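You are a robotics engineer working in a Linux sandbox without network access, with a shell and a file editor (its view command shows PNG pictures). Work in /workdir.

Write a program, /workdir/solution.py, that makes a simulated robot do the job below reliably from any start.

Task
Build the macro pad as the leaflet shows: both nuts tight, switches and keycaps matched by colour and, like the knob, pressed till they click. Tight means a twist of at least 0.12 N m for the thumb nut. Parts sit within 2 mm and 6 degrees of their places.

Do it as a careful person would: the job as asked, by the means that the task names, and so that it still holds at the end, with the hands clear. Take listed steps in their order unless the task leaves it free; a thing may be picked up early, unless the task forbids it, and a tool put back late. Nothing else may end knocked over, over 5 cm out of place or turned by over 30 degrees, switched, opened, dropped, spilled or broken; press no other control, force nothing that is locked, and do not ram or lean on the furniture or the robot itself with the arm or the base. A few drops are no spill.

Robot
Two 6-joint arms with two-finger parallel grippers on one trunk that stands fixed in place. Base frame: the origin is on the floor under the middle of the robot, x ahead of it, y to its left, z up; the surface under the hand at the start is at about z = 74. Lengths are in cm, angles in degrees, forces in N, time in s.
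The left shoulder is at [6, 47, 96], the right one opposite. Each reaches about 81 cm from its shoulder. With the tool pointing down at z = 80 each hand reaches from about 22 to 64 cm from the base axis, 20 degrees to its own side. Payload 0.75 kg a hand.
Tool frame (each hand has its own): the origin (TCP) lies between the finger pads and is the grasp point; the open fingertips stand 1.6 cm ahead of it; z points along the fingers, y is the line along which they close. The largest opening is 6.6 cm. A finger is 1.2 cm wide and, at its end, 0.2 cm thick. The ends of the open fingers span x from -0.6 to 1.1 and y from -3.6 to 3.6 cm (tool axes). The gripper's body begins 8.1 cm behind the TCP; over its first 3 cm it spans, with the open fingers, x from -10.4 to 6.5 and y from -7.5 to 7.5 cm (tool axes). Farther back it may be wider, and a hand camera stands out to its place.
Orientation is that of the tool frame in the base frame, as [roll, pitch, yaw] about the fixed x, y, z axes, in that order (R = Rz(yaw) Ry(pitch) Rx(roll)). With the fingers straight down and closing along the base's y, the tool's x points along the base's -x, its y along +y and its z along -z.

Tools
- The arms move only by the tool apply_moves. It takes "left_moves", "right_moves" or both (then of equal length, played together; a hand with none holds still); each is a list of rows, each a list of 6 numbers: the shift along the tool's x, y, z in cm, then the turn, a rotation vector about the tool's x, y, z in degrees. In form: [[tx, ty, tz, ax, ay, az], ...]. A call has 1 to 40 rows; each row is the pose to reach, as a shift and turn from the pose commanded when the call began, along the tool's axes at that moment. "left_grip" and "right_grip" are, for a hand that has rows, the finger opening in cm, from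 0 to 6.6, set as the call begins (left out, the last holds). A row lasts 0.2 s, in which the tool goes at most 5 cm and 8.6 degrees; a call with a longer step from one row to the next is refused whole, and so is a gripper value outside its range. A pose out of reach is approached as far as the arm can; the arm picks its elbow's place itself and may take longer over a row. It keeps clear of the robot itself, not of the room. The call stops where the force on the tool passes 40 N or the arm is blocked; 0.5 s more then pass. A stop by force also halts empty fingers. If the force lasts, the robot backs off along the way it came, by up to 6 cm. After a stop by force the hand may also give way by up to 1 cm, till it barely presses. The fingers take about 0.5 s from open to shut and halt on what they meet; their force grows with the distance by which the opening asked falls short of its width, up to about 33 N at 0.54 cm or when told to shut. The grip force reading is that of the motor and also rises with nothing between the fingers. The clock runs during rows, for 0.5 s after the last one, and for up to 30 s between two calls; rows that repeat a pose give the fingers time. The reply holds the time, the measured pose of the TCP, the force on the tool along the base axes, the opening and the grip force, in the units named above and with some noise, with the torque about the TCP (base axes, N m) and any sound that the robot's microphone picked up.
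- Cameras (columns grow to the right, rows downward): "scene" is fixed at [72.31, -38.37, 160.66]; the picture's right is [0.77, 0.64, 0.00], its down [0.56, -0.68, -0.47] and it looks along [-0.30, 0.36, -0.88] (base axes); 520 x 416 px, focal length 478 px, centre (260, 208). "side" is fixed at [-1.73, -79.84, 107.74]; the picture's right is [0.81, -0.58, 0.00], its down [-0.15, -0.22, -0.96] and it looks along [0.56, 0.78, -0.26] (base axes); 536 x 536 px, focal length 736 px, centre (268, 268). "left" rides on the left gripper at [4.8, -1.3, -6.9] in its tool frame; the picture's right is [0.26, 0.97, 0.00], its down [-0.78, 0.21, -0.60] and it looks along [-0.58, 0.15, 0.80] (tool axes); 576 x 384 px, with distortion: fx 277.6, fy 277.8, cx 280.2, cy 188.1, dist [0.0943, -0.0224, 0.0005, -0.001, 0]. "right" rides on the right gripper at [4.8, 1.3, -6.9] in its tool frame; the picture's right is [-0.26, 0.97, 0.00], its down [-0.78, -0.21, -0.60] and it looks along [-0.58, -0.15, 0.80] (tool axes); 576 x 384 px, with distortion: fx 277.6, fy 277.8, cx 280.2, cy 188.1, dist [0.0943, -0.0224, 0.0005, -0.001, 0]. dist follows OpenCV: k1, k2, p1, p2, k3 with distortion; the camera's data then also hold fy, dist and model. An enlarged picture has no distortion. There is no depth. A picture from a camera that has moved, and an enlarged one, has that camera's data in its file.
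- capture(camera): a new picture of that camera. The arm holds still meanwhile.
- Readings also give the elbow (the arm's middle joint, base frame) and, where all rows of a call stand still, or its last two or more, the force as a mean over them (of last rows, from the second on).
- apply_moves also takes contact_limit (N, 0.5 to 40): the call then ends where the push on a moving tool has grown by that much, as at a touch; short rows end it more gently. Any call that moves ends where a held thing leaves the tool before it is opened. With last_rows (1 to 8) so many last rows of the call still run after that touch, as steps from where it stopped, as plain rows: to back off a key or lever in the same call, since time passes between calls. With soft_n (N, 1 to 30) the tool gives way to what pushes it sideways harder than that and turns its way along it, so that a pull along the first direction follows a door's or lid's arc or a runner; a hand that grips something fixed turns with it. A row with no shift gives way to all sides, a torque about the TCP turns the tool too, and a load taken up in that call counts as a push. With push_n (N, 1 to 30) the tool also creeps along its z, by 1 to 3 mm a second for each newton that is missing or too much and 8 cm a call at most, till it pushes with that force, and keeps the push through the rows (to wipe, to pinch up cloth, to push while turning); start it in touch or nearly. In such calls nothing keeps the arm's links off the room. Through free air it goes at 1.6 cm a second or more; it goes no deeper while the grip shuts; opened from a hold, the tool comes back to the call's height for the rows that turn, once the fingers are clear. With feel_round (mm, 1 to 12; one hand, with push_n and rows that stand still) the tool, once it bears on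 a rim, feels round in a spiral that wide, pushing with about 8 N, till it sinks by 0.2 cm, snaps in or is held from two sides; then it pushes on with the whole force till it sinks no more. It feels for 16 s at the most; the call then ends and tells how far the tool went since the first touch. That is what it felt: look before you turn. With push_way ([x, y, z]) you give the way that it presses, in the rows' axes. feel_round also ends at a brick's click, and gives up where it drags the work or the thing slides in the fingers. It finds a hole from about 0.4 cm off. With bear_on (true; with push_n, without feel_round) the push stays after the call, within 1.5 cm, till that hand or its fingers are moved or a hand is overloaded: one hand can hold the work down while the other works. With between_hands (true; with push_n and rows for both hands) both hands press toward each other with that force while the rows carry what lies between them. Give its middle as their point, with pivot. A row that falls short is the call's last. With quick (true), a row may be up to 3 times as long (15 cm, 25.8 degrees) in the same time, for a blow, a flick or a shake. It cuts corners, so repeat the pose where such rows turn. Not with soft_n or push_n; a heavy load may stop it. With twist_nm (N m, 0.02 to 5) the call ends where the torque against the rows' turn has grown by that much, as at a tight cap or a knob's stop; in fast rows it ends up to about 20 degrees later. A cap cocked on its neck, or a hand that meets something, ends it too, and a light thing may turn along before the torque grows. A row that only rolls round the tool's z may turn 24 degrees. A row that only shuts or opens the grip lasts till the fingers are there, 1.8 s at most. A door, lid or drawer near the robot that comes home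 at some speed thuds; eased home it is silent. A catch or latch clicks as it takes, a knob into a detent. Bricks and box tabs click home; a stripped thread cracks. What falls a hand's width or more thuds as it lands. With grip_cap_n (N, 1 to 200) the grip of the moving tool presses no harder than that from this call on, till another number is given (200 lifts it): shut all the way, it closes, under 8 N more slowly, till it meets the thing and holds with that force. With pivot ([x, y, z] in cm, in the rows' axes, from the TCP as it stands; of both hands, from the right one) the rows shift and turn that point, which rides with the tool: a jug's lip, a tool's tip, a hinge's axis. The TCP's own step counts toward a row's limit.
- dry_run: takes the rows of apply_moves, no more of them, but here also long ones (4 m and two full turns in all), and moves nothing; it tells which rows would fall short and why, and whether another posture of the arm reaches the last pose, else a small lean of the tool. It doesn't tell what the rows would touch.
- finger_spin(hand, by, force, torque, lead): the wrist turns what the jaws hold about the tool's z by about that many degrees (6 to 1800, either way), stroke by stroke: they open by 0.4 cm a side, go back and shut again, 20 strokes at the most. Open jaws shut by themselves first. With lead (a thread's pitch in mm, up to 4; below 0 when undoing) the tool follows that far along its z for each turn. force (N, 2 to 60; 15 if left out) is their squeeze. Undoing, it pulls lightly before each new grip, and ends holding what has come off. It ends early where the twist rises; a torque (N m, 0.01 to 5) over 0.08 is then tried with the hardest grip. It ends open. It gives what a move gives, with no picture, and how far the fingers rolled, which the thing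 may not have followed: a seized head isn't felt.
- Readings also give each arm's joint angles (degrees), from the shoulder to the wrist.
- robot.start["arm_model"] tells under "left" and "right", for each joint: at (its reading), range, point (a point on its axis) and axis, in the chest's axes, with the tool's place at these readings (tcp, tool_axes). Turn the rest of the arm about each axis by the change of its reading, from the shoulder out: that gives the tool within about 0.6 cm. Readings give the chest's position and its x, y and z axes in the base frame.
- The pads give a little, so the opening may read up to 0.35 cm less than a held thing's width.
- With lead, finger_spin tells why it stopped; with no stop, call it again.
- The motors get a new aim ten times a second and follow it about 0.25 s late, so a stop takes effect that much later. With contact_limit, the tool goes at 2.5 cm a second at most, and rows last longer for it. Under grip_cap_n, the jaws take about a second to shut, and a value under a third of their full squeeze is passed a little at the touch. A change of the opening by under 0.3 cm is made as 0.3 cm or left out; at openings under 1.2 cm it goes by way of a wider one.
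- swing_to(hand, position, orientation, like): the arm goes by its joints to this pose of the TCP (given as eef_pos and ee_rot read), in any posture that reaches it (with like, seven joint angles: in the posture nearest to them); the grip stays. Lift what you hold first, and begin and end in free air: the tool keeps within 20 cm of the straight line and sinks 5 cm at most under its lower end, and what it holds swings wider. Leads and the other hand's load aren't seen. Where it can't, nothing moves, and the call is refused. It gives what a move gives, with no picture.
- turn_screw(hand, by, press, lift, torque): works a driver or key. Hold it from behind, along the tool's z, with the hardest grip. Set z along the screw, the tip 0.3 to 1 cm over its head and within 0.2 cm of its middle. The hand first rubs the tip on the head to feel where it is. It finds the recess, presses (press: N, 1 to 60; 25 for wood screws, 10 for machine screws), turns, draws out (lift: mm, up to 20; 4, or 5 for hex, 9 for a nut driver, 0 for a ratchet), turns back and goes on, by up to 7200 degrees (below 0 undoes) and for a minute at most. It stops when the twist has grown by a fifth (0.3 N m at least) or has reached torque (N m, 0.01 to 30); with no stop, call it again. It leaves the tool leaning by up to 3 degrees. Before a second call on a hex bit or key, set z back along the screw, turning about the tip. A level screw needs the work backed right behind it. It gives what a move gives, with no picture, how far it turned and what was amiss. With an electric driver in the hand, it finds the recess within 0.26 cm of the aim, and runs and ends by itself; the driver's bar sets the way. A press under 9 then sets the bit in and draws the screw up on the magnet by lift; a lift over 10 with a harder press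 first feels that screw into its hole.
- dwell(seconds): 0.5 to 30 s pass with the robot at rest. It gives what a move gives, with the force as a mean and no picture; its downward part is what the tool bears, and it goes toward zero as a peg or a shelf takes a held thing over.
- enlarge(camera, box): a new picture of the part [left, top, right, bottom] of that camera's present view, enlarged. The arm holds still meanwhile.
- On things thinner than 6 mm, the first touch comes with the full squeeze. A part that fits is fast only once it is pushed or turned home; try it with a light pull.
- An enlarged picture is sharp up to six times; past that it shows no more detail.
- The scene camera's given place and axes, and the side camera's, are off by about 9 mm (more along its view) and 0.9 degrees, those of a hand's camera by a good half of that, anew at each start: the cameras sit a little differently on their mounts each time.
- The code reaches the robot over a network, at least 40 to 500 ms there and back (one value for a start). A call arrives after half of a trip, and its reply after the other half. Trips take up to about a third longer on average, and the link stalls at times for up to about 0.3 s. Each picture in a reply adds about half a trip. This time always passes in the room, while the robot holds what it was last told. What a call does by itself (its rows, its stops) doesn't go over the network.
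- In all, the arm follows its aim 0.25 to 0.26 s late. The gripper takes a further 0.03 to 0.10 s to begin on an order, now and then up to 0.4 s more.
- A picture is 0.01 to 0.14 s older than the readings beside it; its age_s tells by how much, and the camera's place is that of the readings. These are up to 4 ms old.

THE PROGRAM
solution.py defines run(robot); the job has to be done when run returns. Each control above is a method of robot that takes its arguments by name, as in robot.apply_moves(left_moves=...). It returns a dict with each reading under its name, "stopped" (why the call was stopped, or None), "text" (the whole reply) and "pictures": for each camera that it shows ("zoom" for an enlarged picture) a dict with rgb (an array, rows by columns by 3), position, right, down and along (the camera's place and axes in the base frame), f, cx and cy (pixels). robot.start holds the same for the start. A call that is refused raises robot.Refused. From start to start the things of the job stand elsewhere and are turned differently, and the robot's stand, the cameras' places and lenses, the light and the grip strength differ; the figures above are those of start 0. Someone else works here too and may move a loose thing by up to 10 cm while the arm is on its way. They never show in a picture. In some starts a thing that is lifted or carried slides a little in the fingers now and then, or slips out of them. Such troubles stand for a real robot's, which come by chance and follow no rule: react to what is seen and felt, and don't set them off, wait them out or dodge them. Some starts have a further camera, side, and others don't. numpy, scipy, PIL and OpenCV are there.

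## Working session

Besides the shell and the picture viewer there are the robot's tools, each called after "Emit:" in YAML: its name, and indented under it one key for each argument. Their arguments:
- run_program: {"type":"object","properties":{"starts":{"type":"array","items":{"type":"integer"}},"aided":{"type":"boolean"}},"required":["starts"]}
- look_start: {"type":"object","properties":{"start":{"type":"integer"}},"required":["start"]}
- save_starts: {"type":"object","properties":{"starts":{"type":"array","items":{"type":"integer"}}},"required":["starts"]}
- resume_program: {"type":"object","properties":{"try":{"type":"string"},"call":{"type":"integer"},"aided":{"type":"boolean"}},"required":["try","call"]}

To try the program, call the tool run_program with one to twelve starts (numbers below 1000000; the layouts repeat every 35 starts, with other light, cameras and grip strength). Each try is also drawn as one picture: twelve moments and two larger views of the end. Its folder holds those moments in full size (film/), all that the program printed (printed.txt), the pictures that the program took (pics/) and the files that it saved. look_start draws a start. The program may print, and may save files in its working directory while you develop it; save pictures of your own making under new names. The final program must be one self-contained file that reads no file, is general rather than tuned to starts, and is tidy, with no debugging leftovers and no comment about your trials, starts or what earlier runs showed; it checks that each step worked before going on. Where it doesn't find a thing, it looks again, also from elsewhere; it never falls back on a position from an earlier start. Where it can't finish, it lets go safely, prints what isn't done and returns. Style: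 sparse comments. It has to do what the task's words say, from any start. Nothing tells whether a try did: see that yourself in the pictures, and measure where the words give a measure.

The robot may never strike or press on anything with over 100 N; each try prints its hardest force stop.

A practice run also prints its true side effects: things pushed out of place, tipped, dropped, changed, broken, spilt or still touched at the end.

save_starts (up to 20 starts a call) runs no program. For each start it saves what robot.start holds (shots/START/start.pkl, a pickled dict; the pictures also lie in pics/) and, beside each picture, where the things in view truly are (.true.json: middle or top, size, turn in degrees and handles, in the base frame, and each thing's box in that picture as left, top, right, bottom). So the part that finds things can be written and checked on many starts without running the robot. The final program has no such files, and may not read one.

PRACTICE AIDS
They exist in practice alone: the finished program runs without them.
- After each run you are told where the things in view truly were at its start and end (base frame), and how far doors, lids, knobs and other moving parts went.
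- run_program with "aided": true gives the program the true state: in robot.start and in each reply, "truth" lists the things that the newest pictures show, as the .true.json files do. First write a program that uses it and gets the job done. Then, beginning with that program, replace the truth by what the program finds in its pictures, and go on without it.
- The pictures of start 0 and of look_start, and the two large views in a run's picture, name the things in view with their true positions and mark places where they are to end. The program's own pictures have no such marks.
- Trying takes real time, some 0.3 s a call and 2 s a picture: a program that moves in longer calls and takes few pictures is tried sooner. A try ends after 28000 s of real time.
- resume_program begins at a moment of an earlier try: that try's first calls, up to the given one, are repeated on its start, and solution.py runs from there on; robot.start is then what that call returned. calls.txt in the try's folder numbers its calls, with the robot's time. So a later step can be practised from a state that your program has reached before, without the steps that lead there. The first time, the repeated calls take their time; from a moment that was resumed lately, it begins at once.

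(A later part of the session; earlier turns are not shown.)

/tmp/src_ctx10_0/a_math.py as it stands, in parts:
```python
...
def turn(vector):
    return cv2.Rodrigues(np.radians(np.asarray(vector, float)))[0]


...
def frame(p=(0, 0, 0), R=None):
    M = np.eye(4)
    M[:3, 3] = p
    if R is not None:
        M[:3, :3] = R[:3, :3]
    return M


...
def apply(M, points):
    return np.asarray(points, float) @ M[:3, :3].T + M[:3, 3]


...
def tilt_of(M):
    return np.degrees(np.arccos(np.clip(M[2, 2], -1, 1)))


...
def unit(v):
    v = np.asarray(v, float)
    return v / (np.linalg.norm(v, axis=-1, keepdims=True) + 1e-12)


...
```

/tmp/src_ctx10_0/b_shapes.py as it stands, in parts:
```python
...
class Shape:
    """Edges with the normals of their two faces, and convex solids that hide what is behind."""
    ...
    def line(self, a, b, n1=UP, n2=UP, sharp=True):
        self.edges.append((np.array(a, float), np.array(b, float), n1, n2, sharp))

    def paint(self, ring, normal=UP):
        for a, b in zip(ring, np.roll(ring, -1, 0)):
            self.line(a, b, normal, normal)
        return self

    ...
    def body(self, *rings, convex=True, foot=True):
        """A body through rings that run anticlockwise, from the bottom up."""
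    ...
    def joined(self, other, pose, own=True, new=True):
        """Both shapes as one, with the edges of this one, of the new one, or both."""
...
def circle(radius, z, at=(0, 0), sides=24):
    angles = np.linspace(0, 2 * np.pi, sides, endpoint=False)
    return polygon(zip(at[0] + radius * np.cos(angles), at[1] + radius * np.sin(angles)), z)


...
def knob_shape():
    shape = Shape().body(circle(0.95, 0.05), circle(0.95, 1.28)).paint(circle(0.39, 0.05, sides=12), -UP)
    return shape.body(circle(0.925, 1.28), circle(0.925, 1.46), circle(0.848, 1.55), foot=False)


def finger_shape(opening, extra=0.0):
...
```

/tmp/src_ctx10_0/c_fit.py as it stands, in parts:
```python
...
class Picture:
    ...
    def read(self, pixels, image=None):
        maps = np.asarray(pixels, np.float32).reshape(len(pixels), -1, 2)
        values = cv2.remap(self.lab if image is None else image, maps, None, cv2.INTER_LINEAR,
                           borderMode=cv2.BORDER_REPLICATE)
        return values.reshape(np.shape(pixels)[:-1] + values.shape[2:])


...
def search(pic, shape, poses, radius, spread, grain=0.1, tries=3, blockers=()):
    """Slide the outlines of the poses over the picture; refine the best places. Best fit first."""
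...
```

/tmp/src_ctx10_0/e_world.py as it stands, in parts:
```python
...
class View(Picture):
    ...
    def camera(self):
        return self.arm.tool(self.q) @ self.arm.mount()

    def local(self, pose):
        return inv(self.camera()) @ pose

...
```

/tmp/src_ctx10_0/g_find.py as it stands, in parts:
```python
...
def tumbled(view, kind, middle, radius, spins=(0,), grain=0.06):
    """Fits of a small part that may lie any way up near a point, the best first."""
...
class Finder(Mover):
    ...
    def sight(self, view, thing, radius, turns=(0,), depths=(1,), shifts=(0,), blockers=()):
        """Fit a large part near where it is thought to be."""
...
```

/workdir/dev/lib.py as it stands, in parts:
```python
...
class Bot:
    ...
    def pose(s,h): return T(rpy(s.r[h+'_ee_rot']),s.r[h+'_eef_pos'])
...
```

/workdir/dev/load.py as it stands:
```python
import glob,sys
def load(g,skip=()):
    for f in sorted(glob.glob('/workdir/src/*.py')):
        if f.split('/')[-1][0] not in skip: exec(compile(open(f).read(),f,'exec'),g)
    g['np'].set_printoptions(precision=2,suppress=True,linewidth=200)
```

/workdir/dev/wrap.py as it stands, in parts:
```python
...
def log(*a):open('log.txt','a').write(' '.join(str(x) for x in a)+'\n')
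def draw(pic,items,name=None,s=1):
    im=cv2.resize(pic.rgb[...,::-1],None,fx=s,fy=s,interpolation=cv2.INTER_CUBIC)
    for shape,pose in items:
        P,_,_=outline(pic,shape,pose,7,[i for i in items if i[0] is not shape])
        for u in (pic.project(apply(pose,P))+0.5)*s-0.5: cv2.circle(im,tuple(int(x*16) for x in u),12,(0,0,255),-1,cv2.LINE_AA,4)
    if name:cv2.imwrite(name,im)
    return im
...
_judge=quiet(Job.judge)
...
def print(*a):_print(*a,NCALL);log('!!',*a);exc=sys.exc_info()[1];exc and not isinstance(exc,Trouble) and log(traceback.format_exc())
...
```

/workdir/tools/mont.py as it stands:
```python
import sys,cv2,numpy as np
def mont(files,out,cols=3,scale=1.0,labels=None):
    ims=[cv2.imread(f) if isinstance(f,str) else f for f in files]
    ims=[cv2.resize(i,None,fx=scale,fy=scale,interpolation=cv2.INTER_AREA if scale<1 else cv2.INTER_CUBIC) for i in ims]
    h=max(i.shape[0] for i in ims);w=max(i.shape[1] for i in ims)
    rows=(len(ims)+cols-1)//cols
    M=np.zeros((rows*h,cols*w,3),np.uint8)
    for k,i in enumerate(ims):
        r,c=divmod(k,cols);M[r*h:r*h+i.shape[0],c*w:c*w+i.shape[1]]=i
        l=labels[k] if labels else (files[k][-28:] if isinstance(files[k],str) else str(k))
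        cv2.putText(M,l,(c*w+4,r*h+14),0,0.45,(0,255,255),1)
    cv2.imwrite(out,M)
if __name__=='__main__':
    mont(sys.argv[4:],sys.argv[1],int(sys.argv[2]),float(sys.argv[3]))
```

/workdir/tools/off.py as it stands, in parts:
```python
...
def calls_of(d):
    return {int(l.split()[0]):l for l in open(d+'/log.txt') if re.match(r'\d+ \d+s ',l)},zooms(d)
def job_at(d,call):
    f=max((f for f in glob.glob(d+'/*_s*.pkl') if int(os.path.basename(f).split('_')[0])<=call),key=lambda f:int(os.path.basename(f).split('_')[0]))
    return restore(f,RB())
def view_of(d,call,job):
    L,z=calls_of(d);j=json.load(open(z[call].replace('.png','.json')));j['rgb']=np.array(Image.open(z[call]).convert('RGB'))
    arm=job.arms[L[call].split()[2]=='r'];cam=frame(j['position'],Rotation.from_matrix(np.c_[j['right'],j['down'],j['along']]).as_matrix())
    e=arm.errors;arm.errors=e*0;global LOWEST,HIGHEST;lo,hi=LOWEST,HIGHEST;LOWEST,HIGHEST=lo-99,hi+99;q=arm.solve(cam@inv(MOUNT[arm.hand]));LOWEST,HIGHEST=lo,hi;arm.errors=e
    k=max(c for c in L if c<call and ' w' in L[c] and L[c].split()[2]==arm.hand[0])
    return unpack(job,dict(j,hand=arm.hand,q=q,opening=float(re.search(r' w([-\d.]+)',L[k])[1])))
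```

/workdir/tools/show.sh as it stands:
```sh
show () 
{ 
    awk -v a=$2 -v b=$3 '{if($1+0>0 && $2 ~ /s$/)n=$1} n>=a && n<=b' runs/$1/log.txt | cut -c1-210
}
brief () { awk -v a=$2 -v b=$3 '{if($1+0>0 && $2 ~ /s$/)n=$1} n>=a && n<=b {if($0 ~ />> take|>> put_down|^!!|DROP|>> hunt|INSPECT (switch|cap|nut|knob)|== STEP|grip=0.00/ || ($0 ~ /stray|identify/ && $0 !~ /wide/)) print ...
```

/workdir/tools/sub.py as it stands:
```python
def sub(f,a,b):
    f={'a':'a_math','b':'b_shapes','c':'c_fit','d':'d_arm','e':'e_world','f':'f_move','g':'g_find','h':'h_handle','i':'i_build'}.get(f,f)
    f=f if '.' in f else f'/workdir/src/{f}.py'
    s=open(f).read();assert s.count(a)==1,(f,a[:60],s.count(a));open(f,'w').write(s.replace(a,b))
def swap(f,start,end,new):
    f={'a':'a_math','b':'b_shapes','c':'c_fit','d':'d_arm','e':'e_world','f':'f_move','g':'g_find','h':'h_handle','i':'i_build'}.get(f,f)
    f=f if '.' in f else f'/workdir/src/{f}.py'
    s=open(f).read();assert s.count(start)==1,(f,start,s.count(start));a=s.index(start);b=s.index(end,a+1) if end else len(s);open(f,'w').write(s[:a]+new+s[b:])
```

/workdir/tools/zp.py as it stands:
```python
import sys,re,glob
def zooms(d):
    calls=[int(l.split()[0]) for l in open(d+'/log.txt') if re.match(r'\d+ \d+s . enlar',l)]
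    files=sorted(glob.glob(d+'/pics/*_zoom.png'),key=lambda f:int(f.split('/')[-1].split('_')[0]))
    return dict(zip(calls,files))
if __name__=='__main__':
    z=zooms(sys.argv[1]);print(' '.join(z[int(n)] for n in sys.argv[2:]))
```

View /workdir/view/m.png

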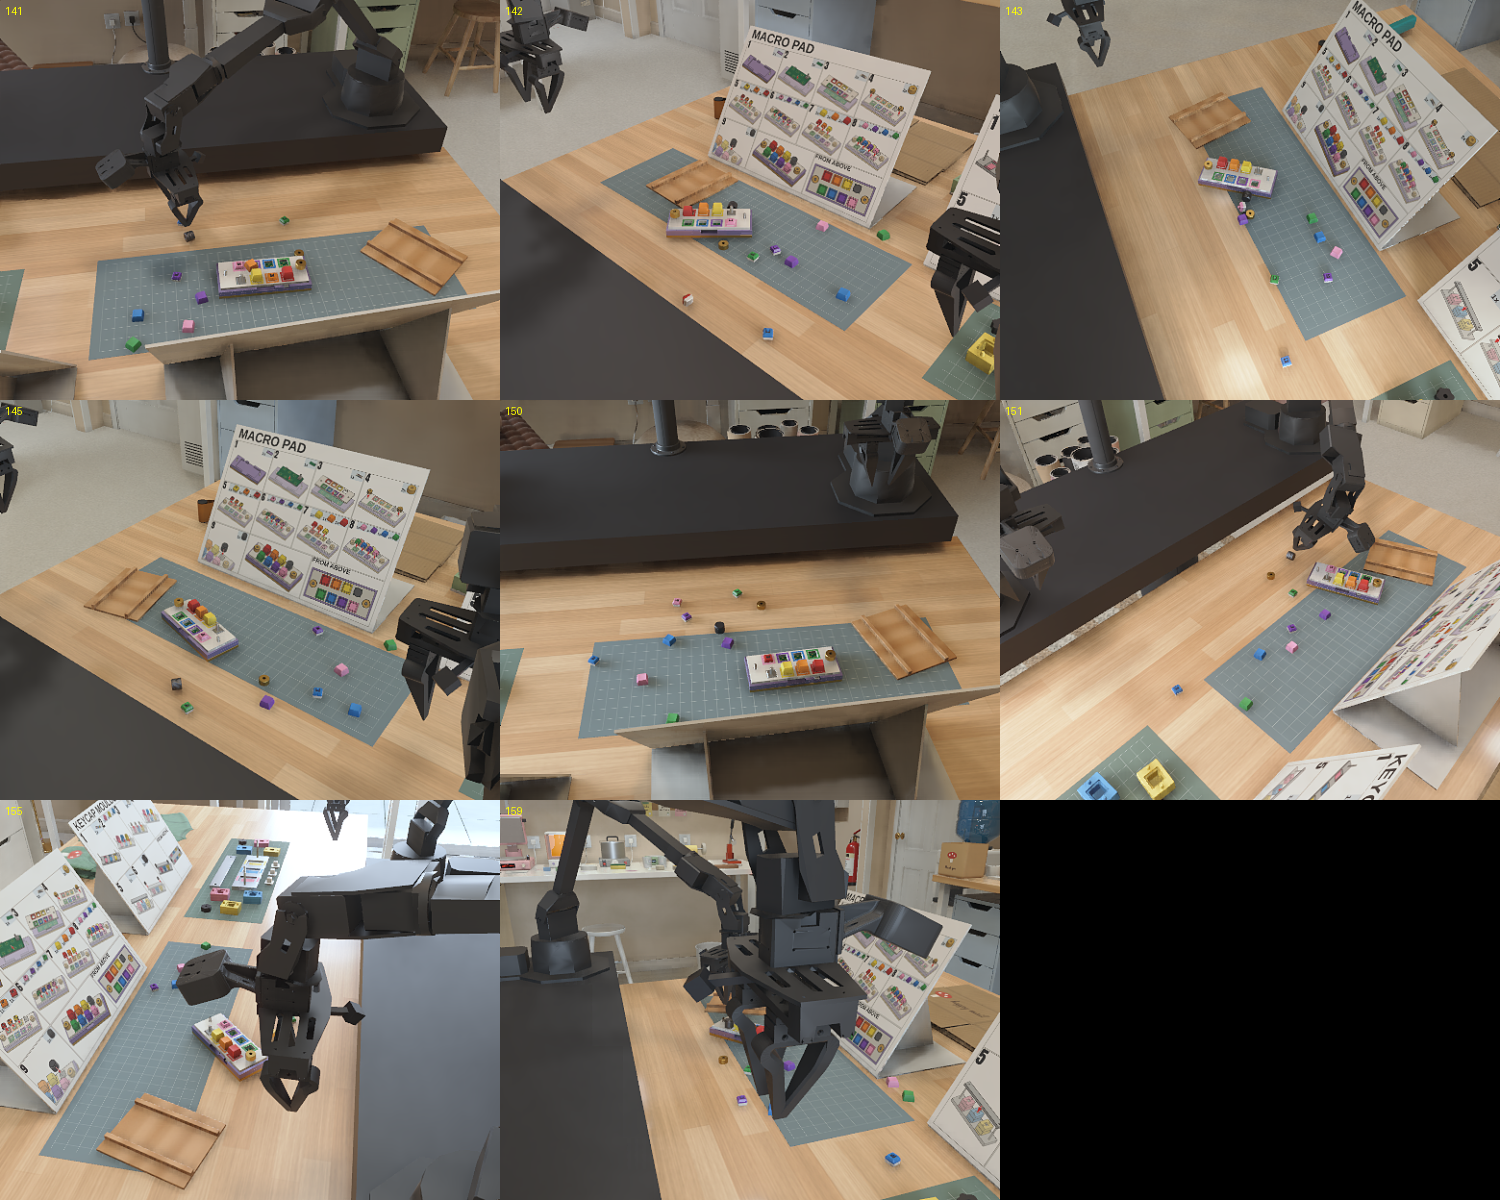

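```bash
cd /workdir && . tools/show.sh; brief 048_start141 1424 1560 | head -50; brief 048_start151 967 1040; brief 048_start159 1034 1110; cat tools/raw.py
```

```text
1424: 1424 3049s l apply 3r grip=0.00 -> [37.51, 3.09, 81.4] F[-2.5, 4.6, 0.4] Tz0.06 w0.0 g25.6 
1424: ## DROP knob [35.22 2.26 81.08] 
1424: !! the knob: injected drop
1431: INSPECT knob 0.22 [-0.02 0.02 0.15 0.43 -0.14 0.04] 
1435: >> hunt knob [2531]
1443: stray None knob 0.44 [33.65 3.24 75.03] tilt 98 
1445: stray None knob 0.27 [43.49 15.87 77.9 ] tilt 55 
1487: >> hunt knob [2597]
1495: stray None knob 0.59 [33.69 2.9 74.96] tilt 91 
1497: stray None knob 0.29 [58.57 35.01 75.08] tilt 70 
1499: stray None knob 0.35 [60.15 37.12 75.07] tilt 48 
1501: stray None knob 0.22 [40.41 36.81 75.08] tilt 50 
1501: >> take knob way(left a268.79744828620005 l66 sl25 p0 o3.2 c4.8 [32. 9.]) [2633]
1503: identify cap 0.48 187 -0.02 0.09
1503: stray None knob 0.46 [33.6 3.23 75.05] tilt 99 
1507: >> hunt knob [2644]
1515: stray None knob 0.53 [33.82 2.93 74.96] tilt 91 
1517: stray None knob 0.18 [43.74 17.19 78. ] tilt 31 
1517: >> take knob way(left a266.3397686241025 l66 sl25 p0 o3.2 c4.7 [32. 9.]) [2660]
1520: identify cap 0.53 188 -0.01 0.09
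1520: stray None knob 0.47 [33.6 3.21 75.04] tilt 99 
1524: >> hunt knob [2672]
1532: stray None knob 0.44 [33.81 3.12 75.04] tilt 79 
967: 967 1772s l apply 3r grip=0.00 -> [39.51, 9.43, 81.68] F[-4.4, 3.3, 1.9] Tz0.0 w0.0 g25.5 
967: ## DROP knob [39.11 10.06 81.52] 
967: !! the knob: injected drop
974: INSPECT knob 0.22 [-0.02 -0.02 -0.08 1.02 -0.58 0.02] 
978: >> take knob way(left a15 l0 sl0 p1 o3.2 c1.0 None) [1634]
980: identify knob 0.53 292 [-0.2 -0.01 0.32 1.17 -1.36 0.92] 
980: stray None knob 0.63 [36.35 12.87 74.95] tilt 180 
980: >> take knob way(left a30 l144 sl36 p0 o3.2 c13.5 [32. 13.]) [1639]
983: identify knob 0.57 285 [ 0.03 -0.01 0.37 0.74 -1.24 1.07] 
983: stray None knob 0.65 [36.44 12.89 74.95] tilt 180 
987: 987 1816s l apply 3r grip=0.00 -> [35.5, 11.4, 75.48] F[-1.1, 3.3, 1.2] Tz-0.03 w1.76 g32.7 
988: >> put_down [1652]
1000: >> take knob way(left a0.4337709548497628 l72 sl25 p0 o3.2 c4.3 [32. 13.]) [1673]
1002: identify cap 0.51 188  0.17 -0.19
1002: stray None knob 0.41 [31.5 13.48 74.97] tilt 92 
1006: >> take knob way(left a315 l0 sl0 p1 o3.2 c0.1 None) [1684]
1008: identify nut 0.71 224 [ 0.02 -0.25 0.1 -0.05 0.27 -0.26] 
1008: stray None knob 0.19 [32.69 5.83 74.87] tilt 22 
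1012: >> hunt knob [1693]
1020: stray None knob 0.63 [31.41 13.63 74.96] tilt 91 
1020: >> take knob way(left a273.5813381591721 l66 sl25 p0 o3.2 c3.7 [28. 19.]) [1705]
1022: identify cap 0.51 163  0.2 -0.18
1022: stray None knob 0.45 [31.69 13.65 75.03] tilt 98 
1026: >> hunt knob [1715]
1034: stray None knob 0.61 [31.41 13.55 74.96] tilt 91 
1036: stray None knob 0.41 [52.27 17.06 75.83] tilt 2 
1036: >> take knob way(left a270.44286931537124 l66 sl25 p0 o3.2 c3.6 [28. 19.]) [1731]
1038: identify cap 0.5 167  0.18 -0.14
1038: stray None knob 0.44 [31.7 13.63 75.03] tilt 98 
1034: 1034 1868s l apply 3r grip=0.00 -> [38.73, 18.78, 82.45] F[1.9, -1.8, -2.8] Tz0.04 w0.0 g24.1 
1034: ## DROP knob [38.95 18.04 82.55] over pad
1034: !! the knob: injected drop
1041: INSPECT knob 0.22 [ 0.02 -0.02 0.26 0.78 0.03 -0.04] 
1045: >> take knob way(left a300 l0 sl0 p1 o3.2 c0.0 None) [1677]
1047: identify nut 0.72 214 [ 0.14 -0.23 0. 0.36 -0.09 -0.99] 
1047: stray None knob 0.29 [34.54 8.17 74.91] tilt 26 
1051: >> hunt knob [1686]
1059: stray None knob 0.62 [34.73 10.46 74.96] tilt 91 
1059: >> take knob way(left a271.7416309701782 l54 sl37 p0 o2.6 c16.8 [30. 15.]) [1698]
1061: identify cap 0.48 164 -0.09 0.17
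1061: stray None knob 0.48 [34.99 10.56 75.05] tilt 99 
1065: >> hunt knob [1708]
1073: stray None knob 0.62 [34.73 10.44 74.95] tilt 90 
1073: >> take knob way(left a86.60824679447495 l-42 sl48 p0 o2.6 c16.7 [30. 15.]) [1723]
1075: identify cap 0.27 158  0.42 -0.47
1075: stray None knob 0.16 [29.71 5.7 74.55] tilt 0 
1079: >> hunt knob [1735]
1087: stray None knob 0.62 [34.73 10.44 74.96] tilt 91 
1089: stray None knob 0.42 [42.68 18.21 75.6 ] tilt 89 
1089: >> take knob way(left a267.83566740344054 l54 sl37 p0 o2.6 c16.6 [30. 15.]) [1754]
1091: identify cap 0.48 165  0.1 -0.04
1091: stray None knob 0.48 [34.98 10.58 75.05] tilt 99 
1095: >> hunt knob [1764]
1103: stray None knob 0.65 [34.72 10.48 74.95] tilt 90 
1103: >> take knob way(left a88.12206567354269 l-42 sl48 p0 o2.6 c16.3 [30. 15.]) [1776]
1105: identify nut 0.18 153 [-0.52 0.22 0.88 0.62 -0.24 -1.91] 
1105: stray None knob 0.18 [26.14 7.03 74.55] tilt 0 
1109: >> hunt knob [1787]
# python tools/raw.py out cols scale run:call[s] ...   (s = overlay of stray, o = overlay)
import sys;sys.path.insert(0,'/workdir/tools')
import cv2,numpy as np,functools,os
from zp import zooms
Z=functools.cache(zooms)
out,cols,sc=sys.argv[1],int(sys.argv[2]),float(sys.argv[3]);ims=[]
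for a in sys.argv[4:]:
    r,c=a.split(':');d=f'/workdir/runs/{r[:3]}_start{r[4:]}'
    f=f'{d}/ov/{c}.jpg' if c[-1]=='s' else f'{d}/ov/{c[:-1]}.jpg' if c[-1]=='o' else Z(d)[int(c)]
    im=cv2.imread(f) if os.path.exists(f) else np.zeros((384,576,3),np.uint8);im=cv2.resize(im,(int(576*sc),int(384*sc)),interpolation=cv2.INTER_AREA)
    cv2.putText(im,a,(3,14),0,.45,(0,0,0),3);cv2.putText(im,a,(3,14),0,.45,(255,255,255),1);ims.append(im)
ims+=[ims[0]*0]*(-len(ims)%cols)
cv2.imwrite(out,np.vstack([np.hstack(ims[k:k+cols]) for k in range(0,len(ims),cols)]))
```

```bash
cd /workdir && python tools/raw.py view/m.png 3 0.9 048_141:1443s 048_141:1495s 048_141:1503s 048_151:1002s 048_151:1020s 048_151:1022s 048_145:833s 048_155:868s 048_142:1278s 048_143:1339s 048_159:1059s 048_159:1075
```

```text
(no output)
```

View /workdir/view/m.png

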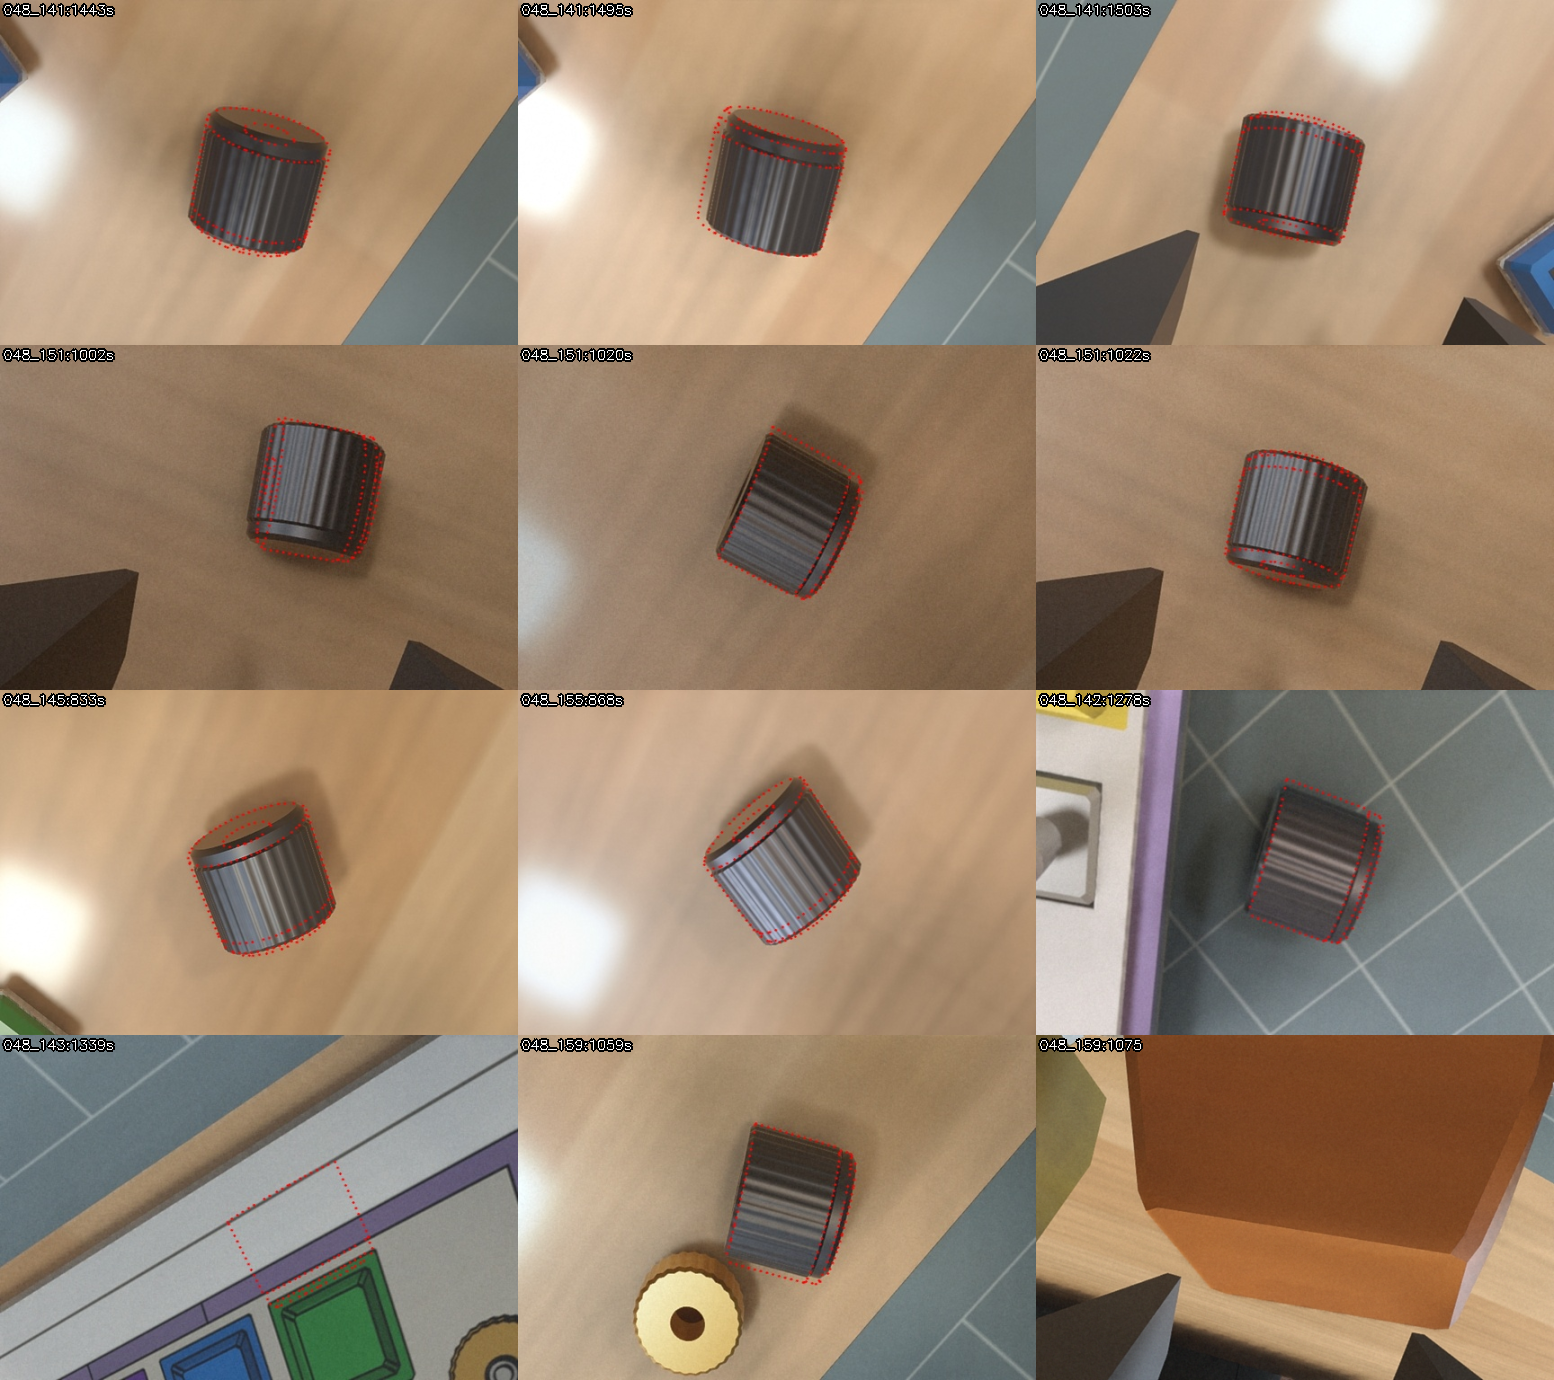

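```bash
cd /workdir && cat > /tmp/k1.py <<'EOF'
exec(open('/workdir/tools/off.py').read())
ims=[]
for d,c,ctr in (('048_start151',1020,(300,190)),('048_start145',833,(295,205)),('048_start142',1278,(310,190)),('048_start151',1022,(290,190)),('045_start92',83,(285,190)),('048_start151',983,(290,190))):
    L,z=calls_of('runs/'+d);im=cv2.imread(z[c]);x,y=ctr
    im=im[y-125:y+125,x-125:x+125];im=cv2.resize(im,None,fx=2,fy=2,interpolation=cv2.INTER_CUBIC)
    ims.append(np.uint8(255*(im/255.)**0.65))
cv2.imwrite('view/m.png',np.vstack([np.hstack(ims[:3]),np.hstack(ims[3:])]))
EOF
python /tmp/k1.py
```

```text
(no output)
```

View /workdir/view/m.png

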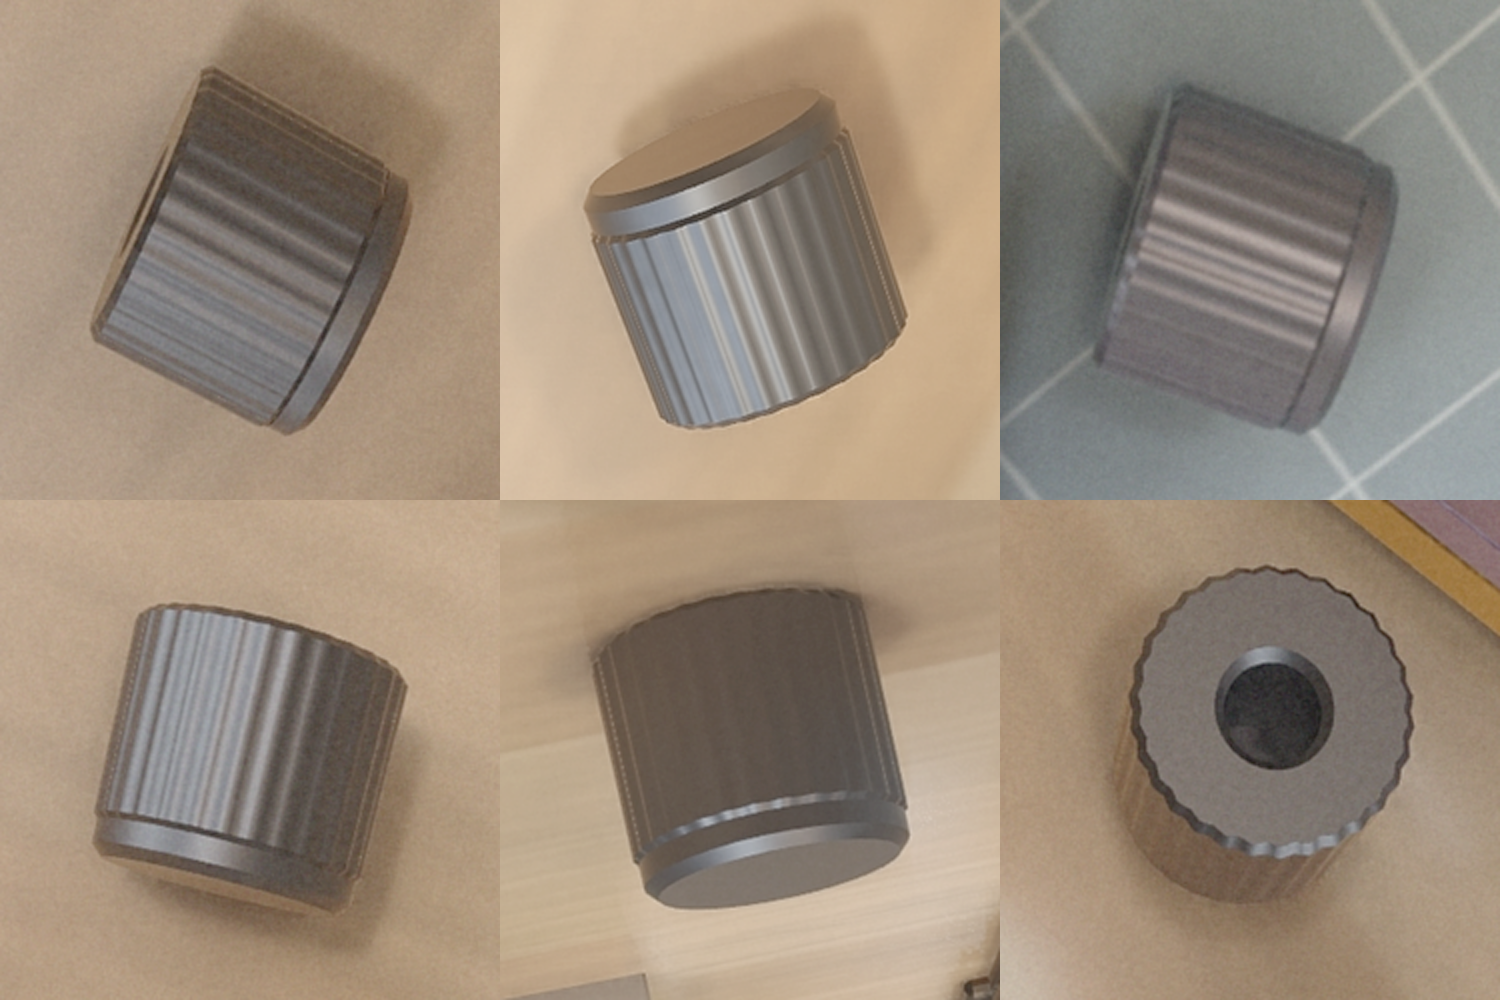

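```bash
cd /workdir && cat > /tmp/k2.py <<'EOF'
exec(open('/workdir/tools/off.py').read())
def mk(p):
    z1,R2,z2,R3,z3=p
    shape = Shape().body(circle(0.95, 0.05), circle(0.95, z1)).paint(circle(0.39, 0.0, sides=12), -UP)
    return shape.body(circle(R2, z1), circle(R2, z2), circle(R3, z3), foot=False)
C=[('048_start141',1443,(33.65,3.24,75)),('048_start141',1503,(33.65,3.24,75)),('048_start151',1002,(31.5,13.5,75)),('048_start151',1020,(31.5,13.5,75)),('048_start151',1022,(31.5,13.5,75)),('048_start145',833,None),('048_start155',868,None),('048_start142',1278,None),('048_start159',1059,None),('045_start92',83,None),('045_start92',103,None),('045_start127',108,None),('045_start127',86,None),('048_start151',983,None)]
p=np.array([1.35,.925,1.56,.84,1.66]);SHAPES['knob']=mk(p);V=[]
for d,c,m in C:
    d='runs/'+d;job=job_at(d,c);v=view_of(d,c,job)
    t=open(d+'/log.txt').read();k=t.index(f'\n{c} ');m=np.array([float(x) for x in re.search(r'stray None knob [\d.]+ \[(.*?)\]',t[k:])[1].split()])
    f=tumbled(v,'knob',m,1.0)[0]
    flip=frame(1.66*UP,turn((180,0,0)))
    f=max([f]+[fit(v,SHAPES['knob'],f.pose@flip@frame(.8*UP,turn((a,b,0)))@frame(-.8*UP),TUMBLING,.15) for a in(-10,0,10) for b in(-10,0,10)],key=lambda f:f.score)
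    V.append([v,f.pose]);print(d,c,round(f.score,2),round(tilt_of(v.camera()@f.pose)))
def obj(p,keep=False):
    sh=mk(p);s=[]
    for e in V:
        f=fit(e[0],sh,e[1],TUMBLING,0.07,spacing=2.5);s.append(f.score)
        if keep:e[1]=f.pose
    return np.mean(s)
best=obj(p,True)
for st in (.04,.02,.02,.01,.01):
    for D in list(np.eye(5))+[np.array([1,0,1,0,1.]),np.array([0,0,1,0,1.])]:
        for sg in(1,-1):
            s=obj(p+sg*st*D)
            if s>best:p=p+sg*st*D;best=obj(p,True)
    print(p.round(3),round(best,3))
print('old',obj(np.array([1.28,.925,1.46,.848,1.55])))
ims=[draw(v,[(mk(p),P)]) for v,P in V]
for v,P in V:
    W=v.camera()@P;print(round(fit(v,mk(p),P,TUMBLING,.07).score,2),round(tilt_of(W)),round(apply(W,mk(p).points)[:,2].min(),2))
ims=[im[60:330,150:430] for im in ims];ims+=[ims[0]*0]*(-len(ims)%5)
cv2.imwrite('view/m.png',np.vstack([np.hstack(ims[k:k+5]) for k in range(0,len(ims),5)]))
EOF
python /tmp/k2.py
```

```text
runs/048_start141 1443 0.43 84
runs/048_start141 1503 0.71 91
runs/048_start151 1002 0.56 97
runs/048_start151 1020 0.73 91
runs/048_start151 1022 0.61 90
runs/048_start145 833 0.68 90
runs/048_start155 868 0.68 91
runs/048_start142 1278 0.58 91
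runs/048_start159 1059 0.69 91
runs/045_start92 83 0.77 1
runs/045_start92 103 0.7 1
runs/045_start127 108 0.63 1
runs/045_start127 86 0.62 1
runs/048_start151 983 0.66 179
[1.39 0.93 1.6  0.8  1.62] 0.683
[1.39 0.93 1.6  0.78 1.62] 0.686
[1.39 0.93 1.6  0.78 1.62] 0.686
[1.4  0.94 1.6  0.78 1.62] 0.689
[1.4  0.94 1.6  0.78 1.62] 0.689
old 0.5230448900988056
0.43 83 74.48
0.8 87 74.0
0.51 99 74.19
0.83 90 74.05
0.6 97 73.54
0.75 88 73.91
0.8 90 73.83
0.58 91 73.97
0.64 90 74.5
0.8 2 73.75
0.76 1 73.92
0.67 1 73.91
0.65 1 73.37
0.66 180 74.0
```

View /workdir/view/m.png

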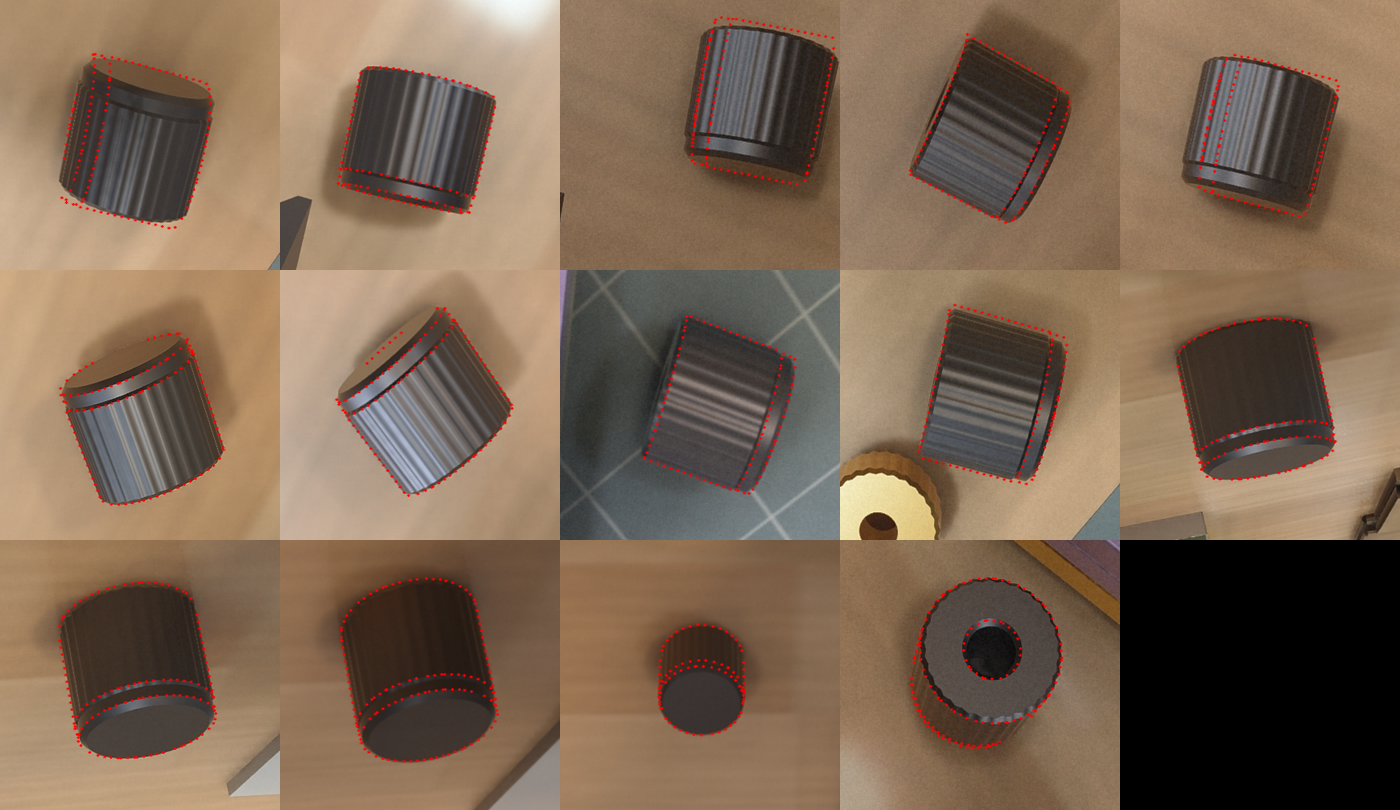

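```bash
cd /workdir && cat > /tmp/k3.py <<'EOF'
src=open('/tmp/k2.py').read()
src=src.replace("z1,R2,z2,R3,z3=p","z1,R2,z2,c,z0=p;R3,z3=R2-c,z2+c").replace("circle(0.95, 0.05), circle(0.95, z1)","circle(0.95, z0), circle(0.95, z1)").replace("p=np.array([1.35,.925,1.56,.84,1.66])","p=np.array([1.4,.93,1.6,.09,.05])")
src=src.replace("f=tumbled(v,'knob',m,1.0)[0]","""K=Shape()
    for a,b in zip(circle(.95,.15,sides=10),circle(.95,1.3,sides=10)):K.line(a,b,unit(a*(1,1,0)),unit(a*(1,1,0)))
    poses=[v.local(frame(m,turn((0,0,h))@turn((t,0,0)))@frame(-MIDDLE)) for t in (0,20,45,70,90,110,135,160,180) for h in range(0,360 if t%180 else 1,15)]
    fs=search(v,SHAPES['knob'].joined(K,np.eye(4)),poses,1.0,TUMBLING,.06,10);print([round(f.score,2) for f in fs[:4]])
    f=fit(v,SHAPES['knob'],fs[0].pose,TUMBLING,.1)""")
src=src.replace("+[np.array([1,0,1,0,1.]),np.array([0,0,1,0,1.])]","[:4]+[np.array([1,0,1,0,0.]),np.array([0,0,1,-1,0.])]").replace("print('old',obj(np.array([1.28,.925,1.46,.848,1.55])))","")
src=src.replace("f=max([f]+","f0=f;f=max([f]+").replace("V.append([v,f.pose]);print(d,c,","V.append([v,f0.pose]);print(d,c,round(f0.score,2),")
exec(src)
EOF
python /tmp/k3.py
```

```text
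[0.7, 0.47, 0.47, 0.47]
runs/048_start141 1443 0.72 0.72 90
[0.79, 0.78, 0.58, 0.54]
runs/048_start141 1503 0.83 0.83 90
[0.67, 0.54, 0.46, 0.4]
runs/048_start151 1002 0.67 0.67 90
[0.74, 0.59, 0.56, 0.46]
runs/048_start151 1020 0.84 0.84 91
[0.71, 0.55, 0.49, 0.37]
runs/048_start151 1022 0.74 0.74 90
[0.66, 0.49, 0.48, 0.46]
runs/048_start145 833 0.72 0.72 90
[0.77, 0.77, 0.54, 0.5]
runs/048_start155 868 0.75 0.75 90
[0.53, 0.42, 0.41, 0.36]
runs/048_start142 1278 0.63 0.63 90
[0.71, 0.69, 0.52, 0.44]
runs/048_start159 1059 0.82 0.82 90
[0.66, 0.51, 0.43, 0.39]
runs/045_start92 83 0.78 0.78 0
[0.67, 0.45, 0.36, 0.36]
runs/045_start92 103 0.8 0.8 0
[0.57, 0.37, 0.34, 0.33]
runs/045_start127 108 0.68 0.68 0
[0.55, 0.5, 0.5, 0.49]
runs/045_start127 86 0.6 0.6 1
[0.51, 0.51, 0.5, 0.5]
runs/048_start151 983 0.5 0.67 180
[1.4  0.93 1.6  0.09 0.05] 0.716
[1.4  0.93 1.6  0.07 0.05] 0.726
[1.38 0.91 1.58 0.07 0.05] 0.736
[1.39 0.92 1.59 0.08 0.05] 0.751
[1.39 0.92 1.59 0.08 0.05] 0.751
0.77 90 73.91
0.85 90 74.04
0.73 90 73.99
0.83 90 74.14
0.78 90 73.96
0.78 90 73.9
0.83 90 73.89
0.63 90 74.15
0.84 90 74.01
0.81 0 73.76
0.81 0 73.9
0.68 0 73.9
0.62 1 73.68
0.55 3 74.34
```

View /workdir/view/m.png

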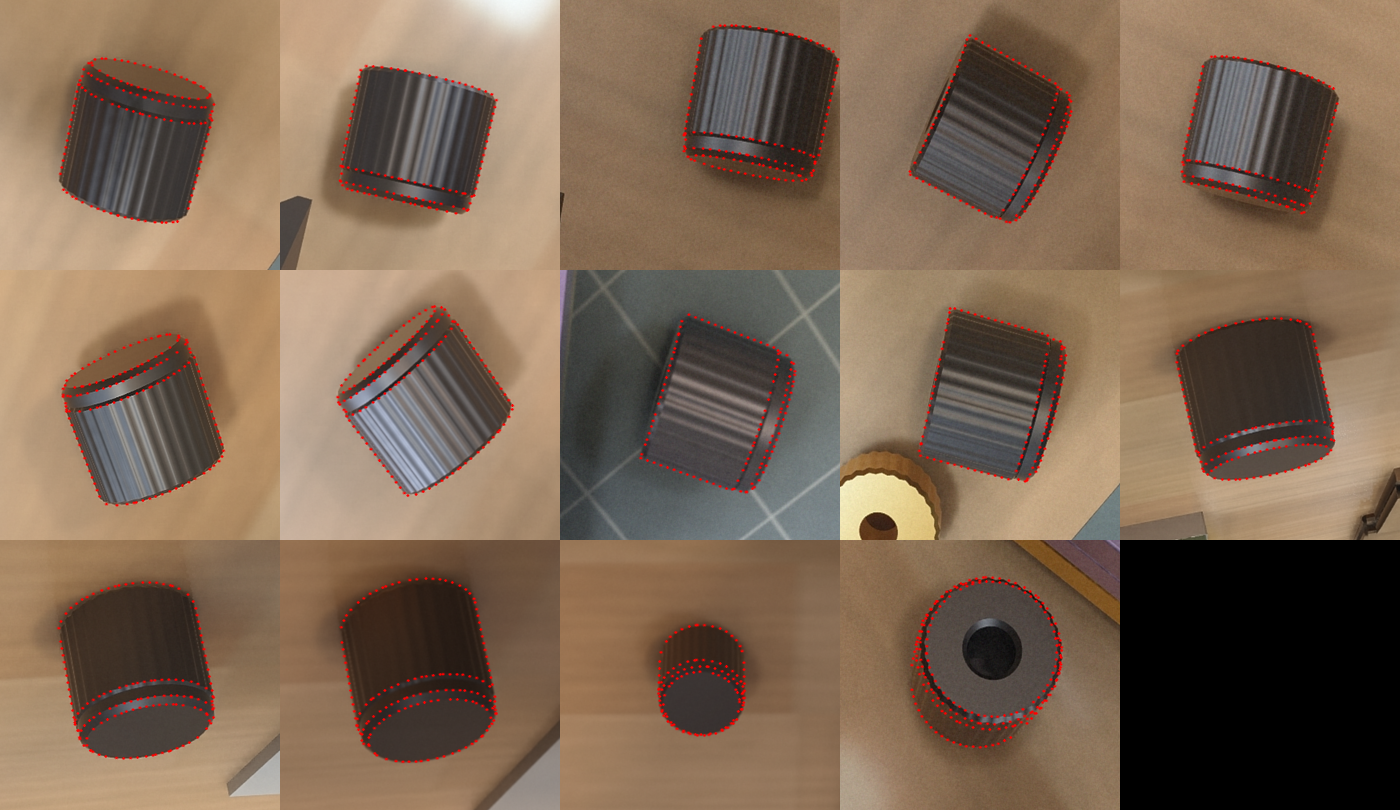

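```bash
cd /workdir && cat > /tmp/e2.py <<'EOF'
from sub import sub,swap
swap('b',"def knob_shape():","def finger_shape(",'''def knob_shape():
    shape = Shape().body(circle(0.95, 0.05), circle(0.95, 1.38)).paint(circle(0.39, 0.01, sides=12), -UP)
    return shape.body(circle(0.92, 1.38), circle(0.92, 1.58), circle(0.84, 1.66), foot=False)


def knurled(shape, radius, top):
    lines = Shape()
    for a, b in zip(circle(radius, 0.15, sides=10), circle(radius, top, sides=10)):
        lines.line(a, b, unit(a * (1, 1, 0)), unit(a * (1, 1, 0)))
    return shape.joined(lines, np.eye(4))


''')
sub('b',"BENEATH = ","KNURLED = {'nut': knurled(SHAPES['nut'], 0.89, 0.85), 'knob': knurled(SHAPES['knob'], 0.95, 1.3)}\nBENEATH = ")
sub('g',"('knob', 0.95, 1.55))","('knob', 0.95, 1.66))")
sub('g',"'knob': (0.39, 1.55)}","'knob': (0.39, 1.66)}")
swap('g',"def tumbled(view","class Finder(",'''def right_way_up(view, kind, pose):
    """A round part that stands on end shows by its bore which end is up."""
    rise, (radius, height) = (view.camera() @ pose)[2, 2], BORES[kind]
    if abs(rise) > 0.8:
        flip = frame(height * UP, turn((180, 0, 0)))
        pose = pose @ flip if rise < 0 else pose
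        if fit(view, Shape().paint(circle(radius, height)), pose, [0.03] * 6, 0.04, spacing=2).score > 0.5:
            pose = pose @ flip
    return fit(view, SHAPES[kind], pose, TUMBLING, 0.1)


def tumbled(view, kind, middle, radius, spins=(0,), grain=0.06):
    """Fits of a small part that may lie any way up near a point."""
    poses = [view.local(frame(middle, turn((0, 0, heading)) @ turn((tilt, 0, 0)) @ turn((0, 0, spin))) @ frame(-MIDDLE))
             for tilt in (0, 25, 50, *((70, 90, 112) if kind in ROUND else (75, 98, 118)), 140, 160, 180)
             for spin in (spins if tilt % 180 and kind not in ROUND else (0,))
             for heading in range(0, 360 if tilt % 180 else 1 if kind in ROUND else 90, 15)]
    fits = search(view, KNURLED.get(kind, SHAPES[kind]), poses, radius, TUMBLING, grain, 10)
    if kind not in ROUND:
        return fits
    plain = [right_way_up(view, kind, found.pose) for found in fits]
    return [Fit(p.pose, p.info, p.score * found.score / (fits[0].score + 1e-6)) for p, found in zip(plain, fits)]


''')
sub('j_build',"'knob': 1.55}","'knob': 1.66}")
EOF
PYTHONPATH=tools python /tmp/e2.py && cat > /tmp/k4.py <<'EOF'
exec(open('/workdir/tools/off.py').read())
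for d in sorted(glob.glob('runs/039_start*')+glob.glob('runs/048_start*')):
    n=0;hits=[]
    for l in open(d+'/log.txt'):
        m=re.match(r'(\d+) \d+s ',l)
        if m:n=int(m[1])
        m=re.search(r'INSPECT knob ([\d.]+) \[(.*)\](.*)',l)
        if m and float(m[1])>.42:hits.append((n,m[1],m[2].split()[2],m[3]))
    for n,*old in hits:
        job=job_at(d,n);v=view_of(d,n,job);seat=frame((*ENCODER,FLOOR+1.27))
        pad=job.sight(v,job.pad,1.5,blockers=[(SHAPES['knob'],v.local(job.pad.pose@seat))])
        if pad is None:print(d,'nopad');continue
        s,off=_judge(job,v,pad.pose,'knob',seat,(-.15,0,.2,.4));print(d[-3:],n,old,round(s,2),off)
EOF
python /tmp/k4.py
```

```text
t70 1285 ['0.57', '0.04', ' clicked'] 0.56 [ 0.03  0.01 -0.05  0.31 -1.26  0.07]
t77 1592 ['0.7', '0.15', ' '] 0.69 [-0.02  0.05  0.05 -1.28 -0.65 -0.43]
t77 1608 ['0.71', '-0.', ' clicked'] 0.7 [-0.02 -0.   -0.07 -0.37  0.12 -0.16]
t78 1275 ['0.75', '0.05', ' clicked'] 0.75 [ 0.    0.02 -0.03 -0.22 -1.69 -0.07]
t79 1410 ['0.64', '0.02', ' clicked'] 0.63 [ 0.03  0.01 -0.06  0.13 -1.47  0.39]
t82 1286 ['0.69', '0.03', ' clicked'] 0.69 [ 0.03 -0.04 -0.04  0.83 -1.27 -0.02]
t83 1299 ['0.69', '0.19', ' '] 0.68 [ 0.01  0.05  0.09 -0.67 -1.32  0.19]
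t83 1315 ['0.66', '0.05', ' clicked'] 0.66 [ 0.01  0.03 -0.04 -0.3  -1.27 -0.05]
t84 1246 ['0.69', '0.01', ' clicked'] 0.69 [ 0.   -0.01 -0.08 -0.04 -1.26  0.06]
t87 1478 ['0.7', '0.12', ' '] 0.71 [-0.02 -0.03  0.05 -0.25  0.7  -0.05]
t87 1494 ['0.71', '0.01', ' clicked'] 0.7 [-0.03  0.03 -0.07 -1.28  0.04  0.25]
t94 1390 ['0.69', '0.11', ' '] 0.67 [-0.02  0.04  0.03 -0.82 -0.78  0.36]
t94 1405 ['0.7', '-0.01', ' clicked'] 0.7 [-0.02  0.   -0.1  -0.42 -0.03  0.06]
t98 1380 ['0.54', '0.12', ' '] 0.54 [ 0.01  0.04  0.05 -1.29 -0.96  0.04]
t98 1386 ['0.52', '0.14', ' '] 0.53 [ 0.01  0.04  0.05 -0.93 -0.86  0.15]
t98 1632 ['0.53', '0.14', ' '] 0.54 [ 0.01  0.05  0.05 -0.78 -0.81  0.22]
t98 1874 ['0.53', '0.12', ' '] 0.54 [ 0.01  0.04  0.05 -1.16 -0.83  0.13]
144 1035 ['0.62', '-0.04', ' clicked'] 0.62 [-0.02  0.03 -0.11 -0.32 -1.03 -0.51]
156 1004 ['0.71', '0.04', ' clicked'] 0.71 [ 0.02  0.02 -0.06  0.08 -0.98  0.11]
162 1240 ['0.64', '0.1', ' '] 0.64 [-0.01  0.01  0.03  0.26 -1.09 -0.1 ]
162 1257 ['0.65', '-0.01', ' clicked'] 0.66 [-0.02 -0.   -0.08  0.33 -1.06 -0.15]
165 1323 ['0.64', '0.01', ' clicked'] 0.63 [ 0.02  0.04 -0.05 -0.27 -1.25 -0.38]
```

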